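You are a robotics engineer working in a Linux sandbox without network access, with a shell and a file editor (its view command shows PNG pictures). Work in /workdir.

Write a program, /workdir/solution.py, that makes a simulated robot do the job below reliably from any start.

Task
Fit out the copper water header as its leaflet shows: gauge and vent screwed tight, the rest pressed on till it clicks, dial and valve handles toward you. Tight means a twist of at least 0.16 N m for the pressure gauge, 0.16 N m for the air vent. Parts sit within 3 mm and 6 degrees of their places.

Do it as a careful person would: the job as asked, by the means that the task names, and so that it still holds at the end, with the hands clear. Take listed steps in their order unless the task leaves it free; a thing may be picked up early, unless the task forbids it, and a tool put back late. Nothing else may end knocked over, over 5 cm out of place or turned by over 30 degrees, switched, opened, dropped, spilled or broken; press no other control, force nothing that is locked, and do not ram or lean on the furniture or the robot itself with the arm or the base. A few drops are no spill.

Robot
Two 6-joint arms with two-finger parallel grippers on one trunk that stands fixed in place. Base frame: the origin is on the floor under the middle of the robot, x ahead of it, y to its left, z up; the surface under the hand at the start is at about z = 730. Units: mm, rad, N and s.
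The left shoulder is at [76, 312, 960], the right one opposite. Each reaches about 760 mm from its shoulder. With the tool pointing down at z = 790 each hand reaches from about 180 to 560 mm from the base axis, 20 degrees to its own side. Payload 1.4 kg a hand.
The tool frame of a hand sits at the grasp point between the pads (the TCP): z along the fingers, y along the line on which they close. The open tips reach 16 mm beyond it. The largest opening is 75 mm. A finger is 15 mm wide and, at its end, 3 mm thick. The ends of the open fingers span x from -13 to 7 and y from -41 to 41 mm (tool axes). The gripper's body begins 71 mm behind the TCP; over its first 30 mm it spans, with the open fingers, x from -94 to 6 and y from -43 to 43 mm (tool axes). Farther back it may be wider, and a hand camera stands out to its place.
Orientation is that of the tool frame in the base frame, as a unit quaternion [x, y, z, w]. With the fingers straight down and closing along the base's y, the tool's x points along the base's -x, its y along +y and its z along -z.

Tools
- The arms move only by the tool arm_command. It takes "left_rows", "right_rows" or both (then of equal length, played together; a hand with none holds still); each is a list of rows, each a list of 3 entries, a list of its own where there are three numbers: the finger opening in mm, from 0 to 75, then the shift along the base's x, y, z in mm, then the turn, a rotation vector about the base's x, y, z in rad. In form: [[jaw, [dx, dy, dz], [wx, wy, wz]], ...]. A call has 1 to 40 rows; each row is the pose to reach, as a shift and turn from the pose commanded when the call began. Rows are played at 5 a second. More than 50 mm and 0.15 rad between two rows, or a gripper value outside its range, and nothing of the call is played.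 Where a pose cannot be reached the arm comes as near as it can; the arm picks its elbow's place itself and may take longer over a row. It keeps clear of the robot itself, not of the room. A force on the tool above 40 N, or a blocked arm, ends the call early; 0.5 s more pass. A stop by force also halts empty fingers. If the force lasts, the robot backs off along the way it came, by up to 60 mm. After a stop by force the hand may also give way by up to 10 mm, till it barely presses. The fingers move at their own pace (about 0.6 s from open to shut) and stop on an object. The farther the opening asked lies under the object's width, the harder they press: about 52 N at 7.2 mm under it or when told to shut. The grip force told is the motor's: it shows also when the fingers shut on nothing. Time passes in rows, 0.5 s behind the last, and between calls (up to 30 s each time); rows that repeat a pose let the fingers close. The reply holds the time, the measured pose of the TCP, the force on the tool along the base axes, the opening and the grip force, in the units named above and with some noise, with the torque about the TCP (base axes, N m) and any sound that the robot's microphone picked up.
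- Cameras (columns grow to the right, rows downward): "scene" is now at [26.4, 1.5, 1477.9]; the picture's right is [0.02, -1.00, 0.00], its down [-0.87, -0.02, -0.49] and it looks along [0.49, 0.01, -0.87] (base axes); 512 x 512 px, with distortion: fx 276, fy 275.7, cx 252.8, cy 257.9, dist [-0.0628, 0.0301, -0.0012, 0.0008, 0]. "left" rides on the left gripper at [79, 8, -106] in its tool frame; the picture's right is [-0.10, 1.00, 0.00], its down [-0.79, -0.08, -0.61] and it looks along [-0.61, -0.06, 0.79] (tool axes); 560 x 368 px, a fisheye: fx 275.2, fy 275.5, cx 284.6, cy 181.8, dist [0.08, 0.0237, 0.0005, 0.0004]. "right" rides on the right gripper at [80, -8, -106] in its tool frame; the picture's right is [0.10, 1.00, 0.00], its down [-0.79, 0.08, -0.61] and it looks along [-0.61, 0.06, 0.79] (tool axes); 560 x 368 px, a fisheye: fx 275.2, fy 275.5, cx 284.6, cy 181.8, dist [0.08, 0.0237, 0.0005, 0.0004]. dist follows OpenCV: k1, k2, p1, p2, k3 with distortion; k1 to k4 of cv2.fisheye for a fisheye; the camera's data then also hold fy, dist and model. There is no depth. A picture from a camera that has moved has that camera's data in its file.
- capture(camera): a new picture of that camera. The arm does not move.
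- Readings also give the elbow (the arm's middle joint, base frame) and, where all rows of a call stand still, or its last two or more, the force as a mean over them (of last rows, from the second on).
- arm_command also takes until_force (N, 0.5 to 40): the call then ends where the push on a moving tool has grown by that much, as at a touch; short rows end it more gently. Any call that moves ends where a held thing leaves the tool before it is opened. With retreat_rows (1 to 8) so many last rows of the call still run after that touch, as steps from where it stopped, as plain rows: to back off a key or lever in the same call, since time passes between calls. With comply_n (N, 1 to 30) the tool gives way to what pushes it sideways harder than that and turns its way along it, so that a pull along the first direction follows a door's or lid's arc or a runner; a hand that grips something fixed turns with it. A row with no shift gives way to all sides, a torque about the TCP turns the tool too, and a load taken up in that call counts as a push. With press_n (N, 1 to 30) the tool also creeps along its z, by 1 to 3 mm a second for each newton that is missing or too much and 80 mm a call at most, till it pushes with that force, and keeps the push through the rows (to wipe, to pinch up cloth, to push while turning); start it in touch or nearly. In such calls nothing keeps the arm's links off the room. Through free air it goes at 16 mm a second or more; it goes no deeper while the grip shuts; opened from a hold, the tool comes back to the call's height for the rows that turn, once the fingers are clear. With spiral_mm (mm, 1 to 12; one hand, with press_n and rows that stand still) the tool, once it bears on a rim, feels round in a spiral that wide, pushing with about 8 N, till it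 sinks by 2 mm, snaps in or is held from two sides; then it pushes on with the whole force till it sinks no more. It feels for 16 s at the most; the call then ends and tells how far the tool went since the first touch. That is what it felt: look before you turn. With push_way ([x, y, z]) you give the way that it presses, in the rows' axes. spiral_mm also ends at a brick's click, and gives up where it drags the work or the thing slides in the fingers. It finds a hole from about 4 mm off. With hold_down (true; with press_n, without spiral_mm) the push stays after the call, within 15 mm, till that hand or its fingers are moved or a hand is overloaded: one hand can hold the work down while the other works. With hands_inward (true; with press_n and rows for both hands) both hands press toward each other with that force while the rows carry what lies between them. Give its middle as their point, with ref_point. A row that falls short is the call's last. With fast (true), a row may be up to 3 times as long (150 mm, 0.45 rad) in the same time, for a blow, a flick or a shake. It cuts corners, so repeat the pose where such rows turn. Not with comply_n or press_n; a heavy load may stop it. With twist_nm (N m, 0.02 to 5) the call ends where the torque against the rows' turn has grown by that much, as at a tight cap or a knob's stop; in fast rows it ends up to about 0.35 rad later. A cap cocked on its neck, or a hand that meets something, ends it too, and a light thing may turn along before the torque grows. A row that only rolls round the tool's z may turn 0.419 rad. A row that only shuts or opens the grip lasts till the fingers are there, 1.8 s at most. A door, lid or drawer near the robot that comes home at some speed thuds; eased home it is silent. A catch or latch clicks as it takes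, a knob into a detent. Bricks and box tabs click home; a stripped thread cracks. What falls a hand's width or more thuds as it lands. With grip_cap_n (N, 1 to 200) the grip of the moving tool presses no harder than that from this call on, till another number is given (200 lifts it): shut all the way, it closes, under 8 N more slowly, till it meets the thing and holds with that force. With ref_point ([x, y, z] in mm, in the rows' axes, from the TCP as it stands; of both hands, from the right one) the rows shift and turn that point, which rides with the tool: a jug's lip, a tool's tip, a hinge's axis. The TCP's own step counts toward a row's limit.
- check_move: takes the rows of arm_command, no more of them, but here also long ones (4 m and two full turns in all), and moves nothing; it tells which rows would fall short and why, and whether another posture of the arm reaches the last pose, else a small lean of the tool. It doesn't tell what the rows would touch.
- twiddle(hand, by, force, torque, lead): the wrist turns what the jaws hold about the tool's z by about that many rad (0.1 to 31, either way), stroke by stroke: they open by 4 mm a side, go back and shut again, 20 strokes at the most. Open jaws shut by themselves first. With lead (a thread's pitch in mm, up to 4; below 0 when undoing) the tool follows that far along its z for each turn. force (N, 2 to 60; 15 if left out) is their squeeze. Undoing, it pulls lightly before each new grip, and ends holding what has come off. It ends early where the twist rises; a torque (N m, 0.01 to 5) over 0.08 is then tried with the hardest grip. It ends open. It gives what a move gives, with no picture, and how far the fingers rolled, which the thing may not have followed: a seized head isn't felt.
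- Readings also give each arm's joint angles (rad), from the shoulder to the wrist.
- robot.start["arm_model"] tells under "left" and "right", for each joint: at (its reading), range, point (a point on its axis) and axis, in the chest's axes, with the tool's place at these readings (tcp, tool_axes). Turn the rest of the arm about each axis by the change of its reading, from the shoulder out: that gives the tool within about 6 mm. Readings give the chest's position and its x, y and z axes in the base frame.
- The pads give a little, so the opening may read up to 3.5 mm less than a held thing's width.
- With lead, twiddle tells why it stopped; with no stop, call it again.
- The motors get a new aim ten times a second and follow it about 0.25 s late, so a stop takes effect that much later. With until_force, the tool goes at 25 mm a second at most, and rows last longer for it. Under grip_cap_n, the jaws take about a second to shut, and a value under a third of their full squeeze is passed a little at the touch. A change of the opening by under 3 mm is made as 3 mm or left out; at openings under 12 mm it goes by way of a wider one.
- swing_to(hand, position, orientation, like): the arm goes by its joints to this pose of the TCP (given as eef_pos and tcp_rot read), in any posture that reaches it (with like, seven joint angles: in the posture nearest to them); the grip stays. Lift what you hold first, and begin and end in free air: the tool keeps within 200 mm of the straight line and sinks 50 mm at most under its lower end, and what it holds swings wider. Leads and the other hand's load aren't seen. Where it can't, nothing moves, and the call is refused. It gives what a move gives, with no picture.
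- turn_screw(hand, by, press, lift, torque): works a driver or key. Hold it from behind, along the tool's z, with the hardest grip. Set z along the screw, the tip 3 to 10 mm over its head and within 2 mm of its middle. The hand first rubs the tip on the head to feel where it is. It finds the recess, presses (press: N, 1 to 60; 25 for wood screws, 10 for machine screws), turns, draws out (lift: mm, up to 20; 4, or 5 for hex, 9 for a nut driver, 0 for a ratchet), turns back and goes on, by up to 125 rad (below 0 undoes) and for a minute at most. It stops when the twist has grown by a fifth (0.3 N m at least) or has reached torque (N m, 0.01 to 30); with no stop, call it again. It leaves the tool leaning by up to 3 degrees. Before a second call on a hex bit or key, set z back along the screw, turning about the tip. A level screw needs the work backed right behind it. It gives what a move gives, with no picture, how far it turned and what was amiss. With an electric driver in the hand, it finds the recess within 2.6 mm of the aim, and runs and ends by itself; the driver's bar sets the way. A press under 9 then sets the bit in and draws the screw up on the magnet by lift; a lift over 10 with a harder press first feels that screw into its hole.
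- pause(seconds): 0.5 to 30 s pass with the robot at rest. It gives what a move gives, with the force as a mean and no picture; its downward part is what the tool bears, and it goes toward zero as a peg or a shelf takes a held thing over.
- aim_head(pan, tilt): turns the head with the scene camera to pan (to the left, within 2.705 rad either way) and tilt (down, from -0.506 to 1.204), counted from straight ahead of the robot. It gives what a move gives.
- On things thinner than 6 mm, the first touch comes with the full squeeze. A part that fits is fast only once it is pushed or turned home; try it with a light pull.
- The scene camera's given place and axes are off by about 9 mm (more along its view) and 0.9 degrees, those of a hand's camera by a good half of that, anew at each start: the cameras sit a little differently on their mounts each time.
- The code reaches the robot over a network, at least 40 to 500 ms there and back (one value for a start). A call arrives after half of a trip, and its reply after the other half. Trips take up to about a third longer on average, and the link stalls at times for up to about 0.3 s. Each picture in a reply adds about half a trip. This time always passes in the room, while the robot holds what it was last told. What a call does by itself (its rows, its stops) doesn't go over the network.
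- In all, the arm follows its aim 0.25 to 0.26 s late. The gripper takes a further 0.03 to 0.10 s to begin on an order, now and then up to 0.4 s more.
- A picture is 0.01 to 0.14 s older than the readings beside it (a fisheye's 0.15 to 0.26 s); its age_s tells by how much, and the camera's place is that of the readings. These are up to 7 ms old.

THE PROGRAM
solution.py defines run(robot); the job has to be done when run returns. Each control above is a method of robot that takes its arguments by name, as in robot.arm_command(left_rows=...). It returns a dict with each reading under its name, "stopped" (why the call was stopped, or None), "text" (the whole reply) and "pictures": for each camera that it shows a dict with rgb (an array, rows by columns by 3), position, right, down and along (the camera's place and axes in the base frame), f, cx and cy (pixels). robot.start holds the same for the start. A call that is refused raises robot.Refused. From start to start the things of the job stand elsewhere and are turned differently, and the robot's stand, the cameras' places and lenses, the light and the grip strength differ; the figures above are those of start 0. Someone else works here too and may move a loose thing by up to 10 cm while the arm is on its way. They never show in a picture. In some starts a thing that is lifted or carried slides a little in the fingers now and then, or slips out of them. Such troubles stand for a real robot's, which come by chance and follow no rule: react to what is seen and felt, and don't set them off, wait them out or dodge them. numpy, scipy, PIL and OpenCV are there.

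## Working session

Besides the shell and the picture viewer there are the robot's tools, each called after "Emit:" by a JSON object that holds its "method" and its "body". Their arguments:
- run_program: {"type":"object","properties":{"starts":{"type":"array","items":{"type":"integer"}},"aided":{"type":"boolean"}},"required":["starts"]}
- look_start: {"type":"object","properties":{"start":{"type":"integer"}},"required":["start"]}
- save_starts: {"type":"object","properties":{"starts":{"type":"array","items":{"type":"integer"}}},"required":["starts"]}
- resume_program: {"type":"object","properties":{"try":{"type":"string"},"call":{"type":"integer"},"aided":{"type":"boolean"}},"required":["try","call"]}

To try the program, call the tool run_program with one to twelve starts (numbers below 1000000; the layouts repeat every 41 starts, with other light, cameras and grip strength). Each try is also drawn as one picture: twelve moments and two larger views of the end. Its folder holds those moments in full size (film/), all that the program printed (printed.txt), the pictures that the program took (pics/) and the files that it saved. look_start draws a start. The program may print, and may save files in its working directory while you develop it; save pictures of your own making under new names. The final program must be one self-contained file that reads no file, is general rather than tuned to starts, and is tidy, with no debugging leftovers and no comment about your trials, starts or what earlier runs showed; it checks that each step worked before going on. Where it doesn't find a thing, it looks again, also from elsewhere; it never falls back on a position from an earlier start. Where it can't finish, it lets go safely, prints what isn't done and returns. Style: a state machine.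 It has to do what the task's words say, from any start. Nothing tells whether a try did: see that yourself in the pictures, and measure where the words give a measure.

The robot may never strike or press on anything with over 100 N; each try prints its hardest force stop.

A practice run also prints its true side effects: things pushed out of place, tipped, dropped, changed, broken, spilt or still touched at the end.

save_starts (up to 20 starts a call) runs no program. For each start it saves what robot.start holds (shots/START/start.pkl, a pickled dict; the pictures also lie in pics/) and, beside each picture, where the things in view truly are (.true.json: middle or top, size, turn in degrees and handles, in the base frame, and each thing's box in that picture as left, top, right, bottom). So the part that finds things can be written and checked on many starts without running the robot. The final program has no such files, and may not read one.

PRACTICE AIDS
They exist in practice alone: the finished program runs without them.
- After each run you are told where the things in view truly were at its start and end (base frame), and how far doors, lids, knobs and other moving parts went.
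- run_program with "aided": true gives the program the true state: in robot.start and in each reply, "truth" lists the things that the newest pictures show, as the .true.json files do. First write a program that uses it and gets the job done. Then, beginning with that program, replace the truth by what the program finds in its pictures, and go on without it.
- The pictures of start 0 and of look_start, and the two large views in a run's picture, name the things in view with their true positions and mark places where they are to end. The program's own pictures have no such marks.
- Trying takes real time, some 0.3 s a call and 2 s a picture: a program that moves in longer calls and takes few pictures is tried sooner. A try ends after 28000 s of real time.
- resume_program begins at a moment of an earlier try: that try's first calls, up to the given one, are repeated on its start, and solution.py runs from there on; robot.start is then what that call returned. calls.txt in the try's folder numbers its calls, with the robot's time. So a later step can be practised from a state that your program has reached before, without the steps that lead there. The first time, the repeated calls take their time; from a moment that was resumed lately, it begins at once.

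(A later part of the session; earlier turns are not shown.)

```bash
cd /workdir && cat src/k_job.py
```

```text
# --------------------------------------------------------------------------
# The job: a state machine.  Each state's method does one step, checks it and names the next state.
# --------------------------------------------------------------------------

State = Enum("State", "ORIENT SURVEY CHOOSE SEEK PICK CARRY PUT_DOWN SET_ON PRESS PUSH_HOME SCREW UNSCREW CHECK "
                      "INSPECT RECOVER LAY_DOWN FINISH DONE")

MOST_EFFORTS, MOST_SEARCHES, MOST_GOES, MOST_TROUBLES = 24, 3, 5, 60
THREAD, THREAD_LEAD = 8 * np.pi, 1.5 / (2 * np.pi)  # rad from a thread's start to its end, and mm for each
TIGHT = 0.4  # N m over the free thread's torque: well above the 0.16 asked for, as the reading holds some friction.
# The aims at a socket and at a stub, in mm away from the camera and across; the wrist yields outward under a load.
SOCKET_PECKS = [[0, 0], [1.5, 0], [-1.5, 0], [0, 1.5], [0, -1.5], [3, 0], [-3, 0]]
STUB_PECKS = [[-1, 0], [-2.8, 0], [-1, 2], [-1, -2], [1, 0], [-4.5, 0], [3, 0]]


class Wrench:
    """The hand that turns a threaded part from above, stroke by stroke: in (sense -1) or out (sense 1)."""

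    def __init__(self, world, part, sense):
        self.jaw, height = (70, 57) if part.kind.name == "gauge" else (46, 52)
        self.part, self.sense, self.centre = part, sense, apply(world.place(part), height * EZ)
        ranges = {s: stroke_range(hand.arm, world.room(part), self.centre, self.jaw) for s, hand in world.hands.items()}
        side = min(ranges, key=ranges.get)
        cost, self.lean, *ends = ranges[side]
        if not np.isfinite(cost):
            raise Trouble("no arm can turn the %s" % part.name)
        self.hand, (self.first, self.last) = world.take(side), ends[::-sense]
        self.at = self.start()

    @property
    def scope(self):
        """The angle that is left of this stroke."""
        return self.sense * (self.last - self.at)

    def start(self):
        """The azimuth at which a stroke begins; the gauge can only be taken by its faces or across its rim."""
        wait = (self.sense * (heading(self.part.pose[:3, 0]) - self.first) + DEG) % (np.pi / 2) - DEG
        return self.first + self.sense * wait * (not self.part.kind.round)

    def tools(self, azimuths, dip=0.0):
        rise = np.clip(THREAD - self.part.turned, 0, THREAD) * THREAD_LEAD
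        return turning_tool(self.centre + (rise - dip) * EZ, azimuths, self.lean)

    def sweep(self, to, dip=0.0, torque=None):
        azimuths = np.linspace(self.at, to, 2 + int(abs(to - self.at) / 0.12))[1:]
        return self.hand.stroke(self.tools(azimuths, dip), torque)

    def grip(self):
        self.hand.grip(0)
        if self.hand.width < 15:
            raise Trouble("the fingers didn't get the %s" % self.part.name)

    def turn(self, angle, dip=0.0, torque=None):
        """Turns the part by an angle, aiming dip below it; tells whether it did before the torque had grown so much."""
        part, before = self.part, self.hand.tool
        whole = self.sweep(self.at + self.sense * angle, dip, torque)
        angle = self.sense * angle if whole else rotvec_of(self.hand.tool @ inv(before))[2]
        self.at, part.turned = self.at + angle, part.turned - angle
        part.pose = nudge(angle * THREAD_LEAD * EZ, angle * EZ, self.centre) @ part.pose
        return whole

    def go_back(self):
        """Opens the fingers and brings them to the start of the next stroke."""
        self.hand.relax()
        self.hand.grip(self.jaw)
        self.sweep(self.start())
        self.at = self.start()
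        self.hand.settle(self.tools(self.at), 1.3)
        self.part.spread = spread_of(0.3, [0.3 * DEG, 0.3 * DEG, 4 * DEG])


class Job:
    def __init__(self, robot):
        self.world = Workplace(robot)
        self.part = self.route = self.goal = self.plan = None
        self.width, self.plain = 0.0, False
        self.troubles = self.fumbles = self.inspections = 0

    @property
    def hand(self):
        return self.world.hand

    def open_parts(self):
        """The parts that are still to be fitted and haven't been given up."""
        def hopeful(p):
            return p.efforts < MOST_EFFORTS and (p.pose is not None or p.searches < MOST_SEARCHES)

        return [p for p in self.world.parts
                if not p.fitted and hopeful(p) and (p.base is None or hopeful(p.base) or p.base.seated and p.base.fast)]

    # ---- seeing what there is

    def orient(self):
        """Parks the arms and finds the header with the head's camera."""
        world = self.world
        world.take(None)
        ahead = world.robot.start["head pan, tilt"][0]
        for tilt, pan in zip(*grid([0.95, 0.75], ahead + np.array([0, 0.6, -0.6, 1.2, -1.2]))):
            view = world.head_view(pan, float(tilt))
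            header = world.spot_header(view)
            if header and abs(heading(header.centre) - pan) > 0.2:
                view = world.head_view(heading(header.centre))
                header = world.spot_header(view)
            if header:
                world.anchor(header, view)
                return State.SURVEY
        print("The header was not found.")
        return State.FINISH

    def survey(self):
        """Looks the bench over and finds the parts, those that are easiest to tell first."""
        world = self.world
        views = world.sweep()
        world.fit_leaflet(views, (20, 12, 7, 4, 2))
        for part in 2 * sorted(world.parts, key=lambda p: ["valve", "pipe", "vent", "gauge", "cap"].index(p.kind.name)):
            if part.pose is None:
                world.find(part, views)
        return State.CHOOSE

    def seek(self):
        """Looks for a lost part: from two sides where it may be and where it was last, then all over the bench."""
        world, part, views = self.world, self.part, []
        part.searches += 1
        for point in [p for p in (part.suspect, part.last) if p is not None]:
            upright = world.at_home(part, point - part.shape.centre[2] * EZ)
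            for distance in (280.0, 210.0):
                views += world.look_at(point if upright else np.append(point[:2], BENCH_Z + 15),
                                       [view.eye for view in views], distance=distance)
            if world.find(part, views, point):
                break
        else:
            views += world.sweep([view.eye for view in views] + [world.header.centre + 300 * EZ] * (part.searches > 1))
            for lost in world.parts:
                if lost.pose is None:
                    world.find(lost, views)
        if part.pose is not None:
            part.searches, part.efforts = 0, part.efforts + 1
        return State.CHOOSE

    # ---- planning

    def picks(self, part, room, play=PLAY, skew=0.0):
        """For each arm, the cost and the tool's pose of each grasp of a part where it lies."""
        kind, costs, tools = part.kind, {}, {}
        lift = 45 if kind.name == "pipe" else 30
        for side, hand in self.world.hands.items():
            cost, tool = (a[0] for a in kind_costs(hand.arm, room, kind, part.pose[None], slice(None), lift, play, skew))
            for shunned_side, T in part.shunned:
                apart = np.linalg.norm(tool[:, :3, 3] - T[:3, 3], axis=1) + 40 * np.linalg.norm(rotvec_of(inv(T) @ tool), axis=1)
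                cost = cost + (shunned_side == side) * 5 * np.exp(-(apart / 14) ** 2)
            costs[side], tools[side] = cost, tool
        return costs, tools

    def plan_for(self, part, errand=False, limit=np.inf):
        """Tells whether there is a way to bring a part on, and if so makes it the plan."""
        world = self.world
        room, arms = world.room(part), {side: hand.arm for side, hand in world.hands.items()}
        place = part.pose if part.seated else world.place(part)
        route = Route(arms, room, part.kind, place, world.spots(room)[:0 if part.seated else None], errand)
        best = limit
        for play, skew in [(PLAY, 0)] + SHIFTS[:1 if part.seated else None]:
            costs, tools = self.picks(part, world.room() if skew else room, play, skew)
            cost, side, k = route.first(costs)
            if cost < best:
                best, self.part, self.route = cost, part, route
                self.width, self.plain = part.kind.widths[k], part.kind.plain[k] and not skew
                self.plan = side, tools[side][k], jaw_for(self.width, play), skew
            if best < min(limit, 12):
                break
        return best < limit

    def endangered(self, other, part):
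        """Whether another part would be hard to get at once this one stands on the header."""
        world = self.world
        if np.linalg.norm((other.centre - world.place(part)[:3, 3])[:2]) > 220 or other.kind.name == "pipe":
            return False
        later = min(c.min() for c in self.picks(other, world.room(other, [Thing(part.shape, world.place(part))]))[0].values())
        return later > 3.5 and later > 1 + min(c.min() for c in self.picks(other, world.room(other))[0].values())

    def choose(self):
        """Takes up the leaflet's next step; parts that are in its way, or that it would shut in, are moved first."""
        parts = self.open_parts()
        if not parts:
            return State.INSPECT
        for self.part in parts:
            if self.part.pose is None:
                return State.SEEK
        due = sorted((p for p in parts if p.step == parts[0].step), key=lambda p: not p.seated)
        part = self.part = due[0]
        if part.goes >= MOST_GOES and not part.captive:
            part.unseat()
        if part.seated:
            if part.kind.threaded:
                spoilt = part.fast and (self.world.twist(part) > 0 or part.goes > 1)
                return State.UNSCREW if spoilt else State.SCREW
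            if (part.fast or part.goes % 2 == 0) and self.plan_for(part):
                return State.PICK
            part.efforts += 5 * part.fast
            return State.CHOOSE if part.fast else State.PUSH_HOME
        loose = [p for p in parts if not p.seated]
        for limit, part in [(limit, part) for limit in (14, np.inf) for part in due]:
            if self.plan_for(part, limit=limit):
                for other in loose:
                    if other is not part and self.endangered(other, part) and self.plan_for(other, True):
                        break
                return State.PICK
        ends = np.array([due[0].centre, self.world.place(due[0])[:3, 3]])
        near = {p: np.linalg.norm((ends - p.centre)[:, :2], axis=1).min() for p in loose if p is not due[0]}
        for other in sorted(near, key=near.get):
            if near[other] < 130 and other.kind.name != "pipe" and self.plan_for(other, True):
                return State.PICK
        due[0].efforts += 4
        due[0].lose()
        return State.CHOOSE

    # ---- taking and leaving

    def follow(self, goal):
        """Looks at the part again, and gives the pose that the tool should take now instead of goal."""
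        part, before = self.part, self.part.pose
        self.world.look(self.hand, part)
        if part.pose is None or (np.abs(part.miss(before, part.pose)) > np.repeat([12, 20 * DEG], 3)).any():
            raise Trouble("the %s isn't where it was" % part.name)
        return part.motion(before, part.pose) @ goal

    def come_round(self, goal, jaw):
        """Brings the open fingers round the part, guided by their camera; gives the tool's pose there."""
        world, hand, part = self.world, self.hand, self.part
        way = hand.way_out(world.room(), goal, jaw)
        hand.travel(world.room(), pose(way) @ goal, jaw)
        part.spread = part.spread + (not part.seated) * spread_of([2, 2, 0.7], 2 * DEG)
        for share, tolerance in ((0.35, 3), (0, 1.2)):
            goal = self.follow(goal)
            if not np.isfinite(tool_costs(hand.arm, world.room(part), goal[None], jaw, 10, 2.5)[0]):
                raise Trouble("the fingers have no room round the %s" % part.name)
            hand.settle(pose(share * way) @ goal, tolerance)
        return goal

    def let_go(self, jaw=None):
        """Opens the fingers, draws them off the part and looks at how it stands."""
        world, hand, part = self.world, self.hand, self.part
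        hand.grip(jaw or jaw_for(hand.width + 1))
        hand.part, part.spread = None, spread_of([1.5, 1.5, 1], 3 * DEG)
        hand.glide(pose(hand.way_out(world.room(), hand.tool, hand.jaw)) @ hand.tool)
        world.look(hand, part)
        if part.pose is None:
            raise Trouble("the %s isn't where it was left" % part.name)
        world.seat(part)

    def pick(self):
        """Takes hold of the part as planned, and lifts it unless it stands on its place."""
        side, goal, jaw, skew = self.plan
        hand = self.world.take(side)
        part, self.fumbles = self.part, 0
        part.efforts += 1
        part.shunned.append((side, goal))
        goal = self.come_round(goal, jaw)
        hand.grip(0)
        if not -4.5 < hand.width - self.width < 2.5:
            raise Trouble("the fingers didn't get the %s" % part.name)
        hand.part, hand.clicked = part, False
        hand.grasp = hand.taken = inv(part.pose) @ skewed(goal, -skew, part.pose) @ pose(apply(inv(goal), hand.tool[:3, 3]) * [1, 0, 1])
        if part.seated:
            return State.PRESS
        hand.glide(raised(hand.tool, 45 if part.kind.name == "pipe" else 30), 8)
        self.world.look(hand)
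        part.shunned.pop()
        return State.CARRY

    def carry(self):
        """Carries the part over its place, or over a rest on the bench from which it can be taken anew."""
        world, hand, part = self.world, self.hand, self.part
        trusted = self.plain and (hand.sure > 0.4 or part.efforts > 6)
        self.route.room = world.room()
        self.goal, final = self.route.goal(hand.side, hand.grasp, jaw_for(self.width), trusted)
        if self.goal is None:
            return State.LAY_DOWN
        hand.travel(world.room(), raised(self.goal, part.kind.entry + 22 if final else 28) @ hand.grasp)
        self.watch_load()
        return State.SET_ON if final else State.PUT_DOWN

    def watch_load(self):
        """Looks at the held part, which has to sit in the fingers much as it was thought to."""
        grasp = self.hand.grasp
        self.world.look(self.hand)
        if np.linalg.norm(rotvec_of(inv(grasp) @ self.hand.grasp)) > 8 * DEG:
            raise Trouble("the %s sits otherwise in the fingers" % self.part.name)

    def steer(self, goal, tolerance):
        """Moves the held part to a pose, as far as the readings tell."""
        hand = self.hand
        hand.settle(self.part.motion(hand.held, goal) @ hand.tool, tolerance, 8)

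    def put_down(self):
        """Sets the part down on the bench."""
        hand, part = self.hand, self.part
        self.route.tried.append(apply(self.goal, part.kind.middle))
        self.steer(raised(self.goal, 5), 2.5)
        hand.sink(0.5 - part.miss(hand.held, self.goal)[2], 8)
        hand.sink(14, 2.4, TOUCH / 2)
        part.lay(raised(hand.held, part.miss(hand.held, self.goal)[2]), spread_of(2, 3 * DEG))
        if hand.force[2] > TOUCH:
            hand.relax()
        self.let_go()
        return State.CHOOSE

    # ---- fitting

    def bring(self, goal, tolerance):
        """Steers the held part to a pose till a picture shows it there."""
        for _ in range(5):
            self.steer(goal, tolerance)
            self.watch_load()
            miss = self.part.miss(self.part.pose, goal)
            if np.linalg.norm(miss[:2]) < tolerance and abs(miss[2]) < 2 and np.linalg.norm(miss[3:]) < 1.5 * DEG:
                return
        if np.linalg.norm(miss[:3]) > 3 or np.linalg.norm(miss[3:]) > 3 * DEG:
            raise Trouble("the %s couldn't be steered to its place" % self.part.name)

    def height(self):
        """How far the held part is above its place, by the readings."""
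        return self.hand.held[2, 3] + FLEX * self.hand.force[2] - self.world.place(self.part)[2, 3]

    def slide_on(self):
        """Lowers a part that is to be pressed on; tells whether it got past the rim before it met resistance."""
        entry = self.part.kind.entry
        binds = 1 if self.part.kind.name == "cap" else 8
        self.hand.sink(entry + 20, 3.8, TOUCH)
        return self.height() < (entry + binds) / 2

    def start_thread(self):
        """Lowers a threaded part and rubs it round on its socket; tells whether a picture shows it in there."""
        hand, part = self.hand, self.part
        hand.sink(10, 3.5, BUMP)
        hand.dither(2.0)
        self.world.look(hand, strained=True)
        miss = part.miss(part.pose, self.goal)
        inside = -miss[2] < part.kind.entry - 2.2 and np.linalg.norm(miss[:2]) < 3 and np.linalg.norm(miss[3:]) < 5 * DEG
        return inside and (hand.sure > 0.3 or part.efforts > 6)

    def set_on(self):
        """Lowers the part onto its stub or into its socket; where it meets the rim, it tries a little to the side."""
        world, hand, part = self.world, self.hand, self.part
        threaded, above = part.kind.threaded, raised(self.goal, part.kind.entry + 4)
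        away = spin(EZ, heading(self.goal[:3, 3] - apply(hand.tool, CAMERA)))
        for peck in SOCKET_PECKS if threaded else STUB_PECKS:
            self.bring(pose(apply(away, [*peck, 0])) @ above, 0.75 if threaded else 1.2)
            if self.start_thread() if threaded else self.slide_on():
                break
            hand.relax()
            hand.glide(raised(hand.tool, max(part.kind.entry + 6 - self.height(), 5)), 4)
            self.watch_load()
        else:
            raise Trouble("the %s didn't go in" % part.name)
        part.seated = True
        if not threaded:
            return State.PRESS
        hand.relax()
        part.pose = raised(self.goal, THREAD * THREAD_LEAD)
        self.let_go()
        return State.CHOOSE

    def straighten(self):
        """Sets the held part upright, with its handle to the front: clicked on, it still has some play."""
        world, hand, part = self.world, self.hand, self.part
        pivot = world.place(part.base or part)[:3, 3]
        for _ in range(5):
            world.look(hand, strained=True)
            sway, twist = world.sway(part, True), world.twist(part)
            if np.linalg.norm(sway) < 1 and abs(twist) < 1.5 * DEG:
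                break
            swing = np.clip(np.cross(EZ, sway) / world.lever(part), -1.5 * DEG, 1.5 * DEG)
            hand.push(np.array([0, 0, 0, *swing[:2], np.clip(twist, -0.3, 0.3)]), pivot)

    def press(self):
        """Presses the held part on till it clicks."""
        world, hand, part = self.world, self.hand, self.part
        place = world.place(part)
        if not part.fast:
            part.goes += 1
            part.fast = hand.press(place[:3, 3], self.height() + 12)
        if part.fast and part.kind.name != "cap":
            self.straighten()
        part.pose = raised(place, 0 if part.fast else max(self.height(), 1)) @ spin(EZ, -world.twist(part))
        self.let_go()
        return State.CHECK

    def push_home(self):
        """Presses a part home from above with the shut fingertips, where a grip on it wouldn't hold."""
        world, part = self.world, self.part
        part.efforts, part.goes = part.efforts + 1, part.goes + 1
        tools = pushing_tools(apply(part.pose, 2 * part.kind.middle))
        costs = {side: tool_costs(hand.arm, world.room(part), tools, 0) + 3 * np.abs(tools[:, 2, 0] + 0.3)
                 for side, hand in world.hands.items()}
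        side = min(costs, key=lambda s: costs[s].min())
        if not np.isfinite(costs[side].min()):
            raise Trouble("no arm can push on the %s" % part.name)
        hand, goal = world.take(side), tools[costs[side].argmin()]
        hand.travel(world.room(), raised(goal, 28), 0)
        for rise in (10, 5):
            goal = self.follow(goal)
            hand.settle(raised(goal, rise), 1)
        hand.clicked = False
        hand.sink(15, 3, TOUCH)
        part.fast = hand.press(part.pose[:3, 3], part.pose[2, 3] - world.place(part)[2, 3] + 16)
        if part.fast:
            part.pose = raised(part.pose, world.place(part)[2, 3] - part.pose[2, 3])
        hand.glide(raised(goal, 25), 6)
        part.spread = spread_of([1.5, 1.5, 1], 2 * DEG)
        world.look(hand)
        return State.CHECK

    def check(self):
        """Judges the part that was just fitted; a valve's handle is seen best from the front."""
        world, part = self.world, self.part
        if part.fast and part.kind.name == "valve":
            part.spread = spread_of(0.7, [DEG, DEG, 5 * DEG])
            world.look_at(part.centre, distance=190.0, frontal=True)
        lax = part.kind.threaded or part.efforts > 10
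        self.judge(part, *((5 * DEG, 2.6) if lax else (3 * DEG, 2.0)), close=True)
        return State.CHOOSE

    def judge(self, part, most_twist, most_sway, close=False):
        """Counts a part as fitted if it is fast on its place and faces the right way; a pipe has to stand straight."""
        twist = self.world.twist(part)
        sway = np.linalg.norm(self.world.sway(part, close)) if part.base else 0
        part.fitted = part.seated and part.fast and abs(twist) < most_twist and sway < most_sway
        if part.fitted:
            part.pose = self.world.place(part) @ spin(EZ, -twist)
        elif part.fast:
            part.efforts += 3

    def screw(self):
        """Turns a threaded part down till it is tight; at first it bears on it, so that the thread takes at once."""
        part = self.part
        part.efforts += 1
        wrench, free, most = Wrench(self.world, part, -1), [], max(THREAD, part.turned) + 2 * np.pi
        self.come_round(wrench.tools(wrench.at), wrench.jaw)
        while not self.tighten(wrench, free):
            if part.turned > most:
                raise Trouble("the %s doesn't get tight" % part.name)
            wrench.go_back()
            self.follow(wrench.tools(wrench.at))
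        self.hand.relax()
        part.fast, part.goes = True, part.goes + 1
        part.pose = self.world.place(part) @ spin(EZ, -self.world.twist(part))
        self.let_go(wrench.jaw)
        return State.CHECK

    def tighten(self, wrench, free):
        """One stroke, in small steps near the thread's end; free gathers the free thread's torques."""
        hand, part = self.hand, self.part
        dip, loaded, careful = 0 if part.captive else 4.5, 0.0, False
        wrench.grip()
        if dip:
            wrench.turn(0, dip)
        while wrench.scope > DEG:
            easy = THREAD - 50 * DEG - part.turned
            careful = careful or easy < 3 * DEG
            step = min(wrench.scope, 2.5 * DEG if careful else easy)
            whole = wrench.turn(step, dip, None if careful else 0.5)
            if whole and not careful:
                free.append(hand.moment[2])
            torque = hand.moment[2] - (np.median(free) if free else 0.1)
            loaded = (loaded + step) * (careful and torque > TIGHT / 2)
            if careful and (torque > TIGHT or loaded > 20 * DEG):
                return True
            careful = careful or not whole
        return False

    def unscrew(self):
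        """Undoes a part whose thread ends with the dial the wrong way, so that it can be set in anew."""
        part = self.part
        part.efforts += 1
        wrench = Wrench(self.world, part, 1)
        self.come_round(wrench.tools(wrench.at), wrench.jaw)
        while True:
            wrench.grip()
            wrench.turn(min(wrench.scope, part.turned + 30 * DEG))
            if part.turned < -25 * DEG:
                break
            wrench.go_back()
            self.follow(wrench.tools(wrench.at))
        self.hand.relax()
        part.unseat()
        self.let_go(wrench.jaw)
        return State.CHOOSE

    # ---- the end, and what goes wrong

    def inspect(self):
        """Looks the header over; a part that is missing or faces the wrong way is taken up again."""
        world, views = self.world, []
        self.inspections += 1
        for y in (110, -110):
            views += world.look_at(apply(world.header.pose, [0, y, 90]), distance=260.0, frontal=True)
        views = [view for view in views if view.sure > 0.4]
        for part in world.parts:
            if part.fitted and views:
                part.pose, part.spread = world.place(part), world.play(part)
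                refine(views, world.scene(), [part], (4, 3, 2))
                share, area = np.array([view.agreement(world.scene(), part) for view in views]).T
                self.judge(part, 5.2 * DEG, 2.3)
                if area.sum() > 400 and share @ area < 0.3 * area.sum():
                    part.lose()
        return State.CHOOSE if self.open_parts() and self.inspections < 3 else State.FINISH

    def recover(self):
        """After a trouble: takes the strain off; a loose part in the hand is carried on, anything else let go."""
        world, hand = self.world, self.hand
        hand.relax()
        if hand.part and not hand.part.seated:
            self.fumbles += 1
            self.plain = self.plain and self.fumbles < 2
            if self.fumbles > 3:
                return State.LAY_DOWN
            if world.room().clearance(hand.arm, hand.q, hand.width, hand.load) < 12:
                hand.glide(raised(hand.tool, 20), 6)
            world.look(hand)
            return State.CARRY
        if hand.part or hand.jaw == 0 and hand.width > 6:
            hand.part = None
            hand.grip(jaw_for(hand.width))
        if world.room().clearance(hand.arm, hand.q, hand.width) < 12:
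            hand.glide(pose(hand.way_out(world.room(), hand.tool, hand.width)) @ hand.tool, 8)
        return State.CHOOSE if self.part else State.SURVEY if world.header else State.ORIENT

    def lay_down(self):
        """Lowers a part that can't be brought anywhere till it touches something, and lets it go there."""
        hand, part = self.hand, self.part
        part.efforts += 2
        try:
            hand.sink(hand.headroom(self.world.room()), 4, TOUCH)
            hand.relax()
        finally:
            part.pose, hand.part = hand.held, None
        self.let_go()
        return State.CHOOSE

    def finish(self):
        """Lets go, parks the arms and tells what isn't done."""
        world = self.world
        try:
            if self.hand.part and not self.hand.part.seated:
                self.lay_down()
            self.recover()
            world.take(None)
        except (Trouble, world.robot.Refused) as trouble:
            print("The arms are not parked: %s." % trouble)
        left = [part.name for part in world.parts if not part.fitted]
        print("Not done: %s." % ", ".join(left) if left else "The header is fitted out.")
        return State.DONE

    def step(self, state):
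        try:
            return getattr(self, state.name.lower())()
        except (Trouble, self.world.robot.Refused) as trouble:
            print("%s: %s." % (state.name, trouble))
            self.troubles += 1
            return State.RECOVER if self.troubles < MOST_TROUBLES else State.FINISH


def run(robot):
    job, state = Job(robot), State.ORIENT
    while state is not State.DONE:
        state = job.step(state)
```

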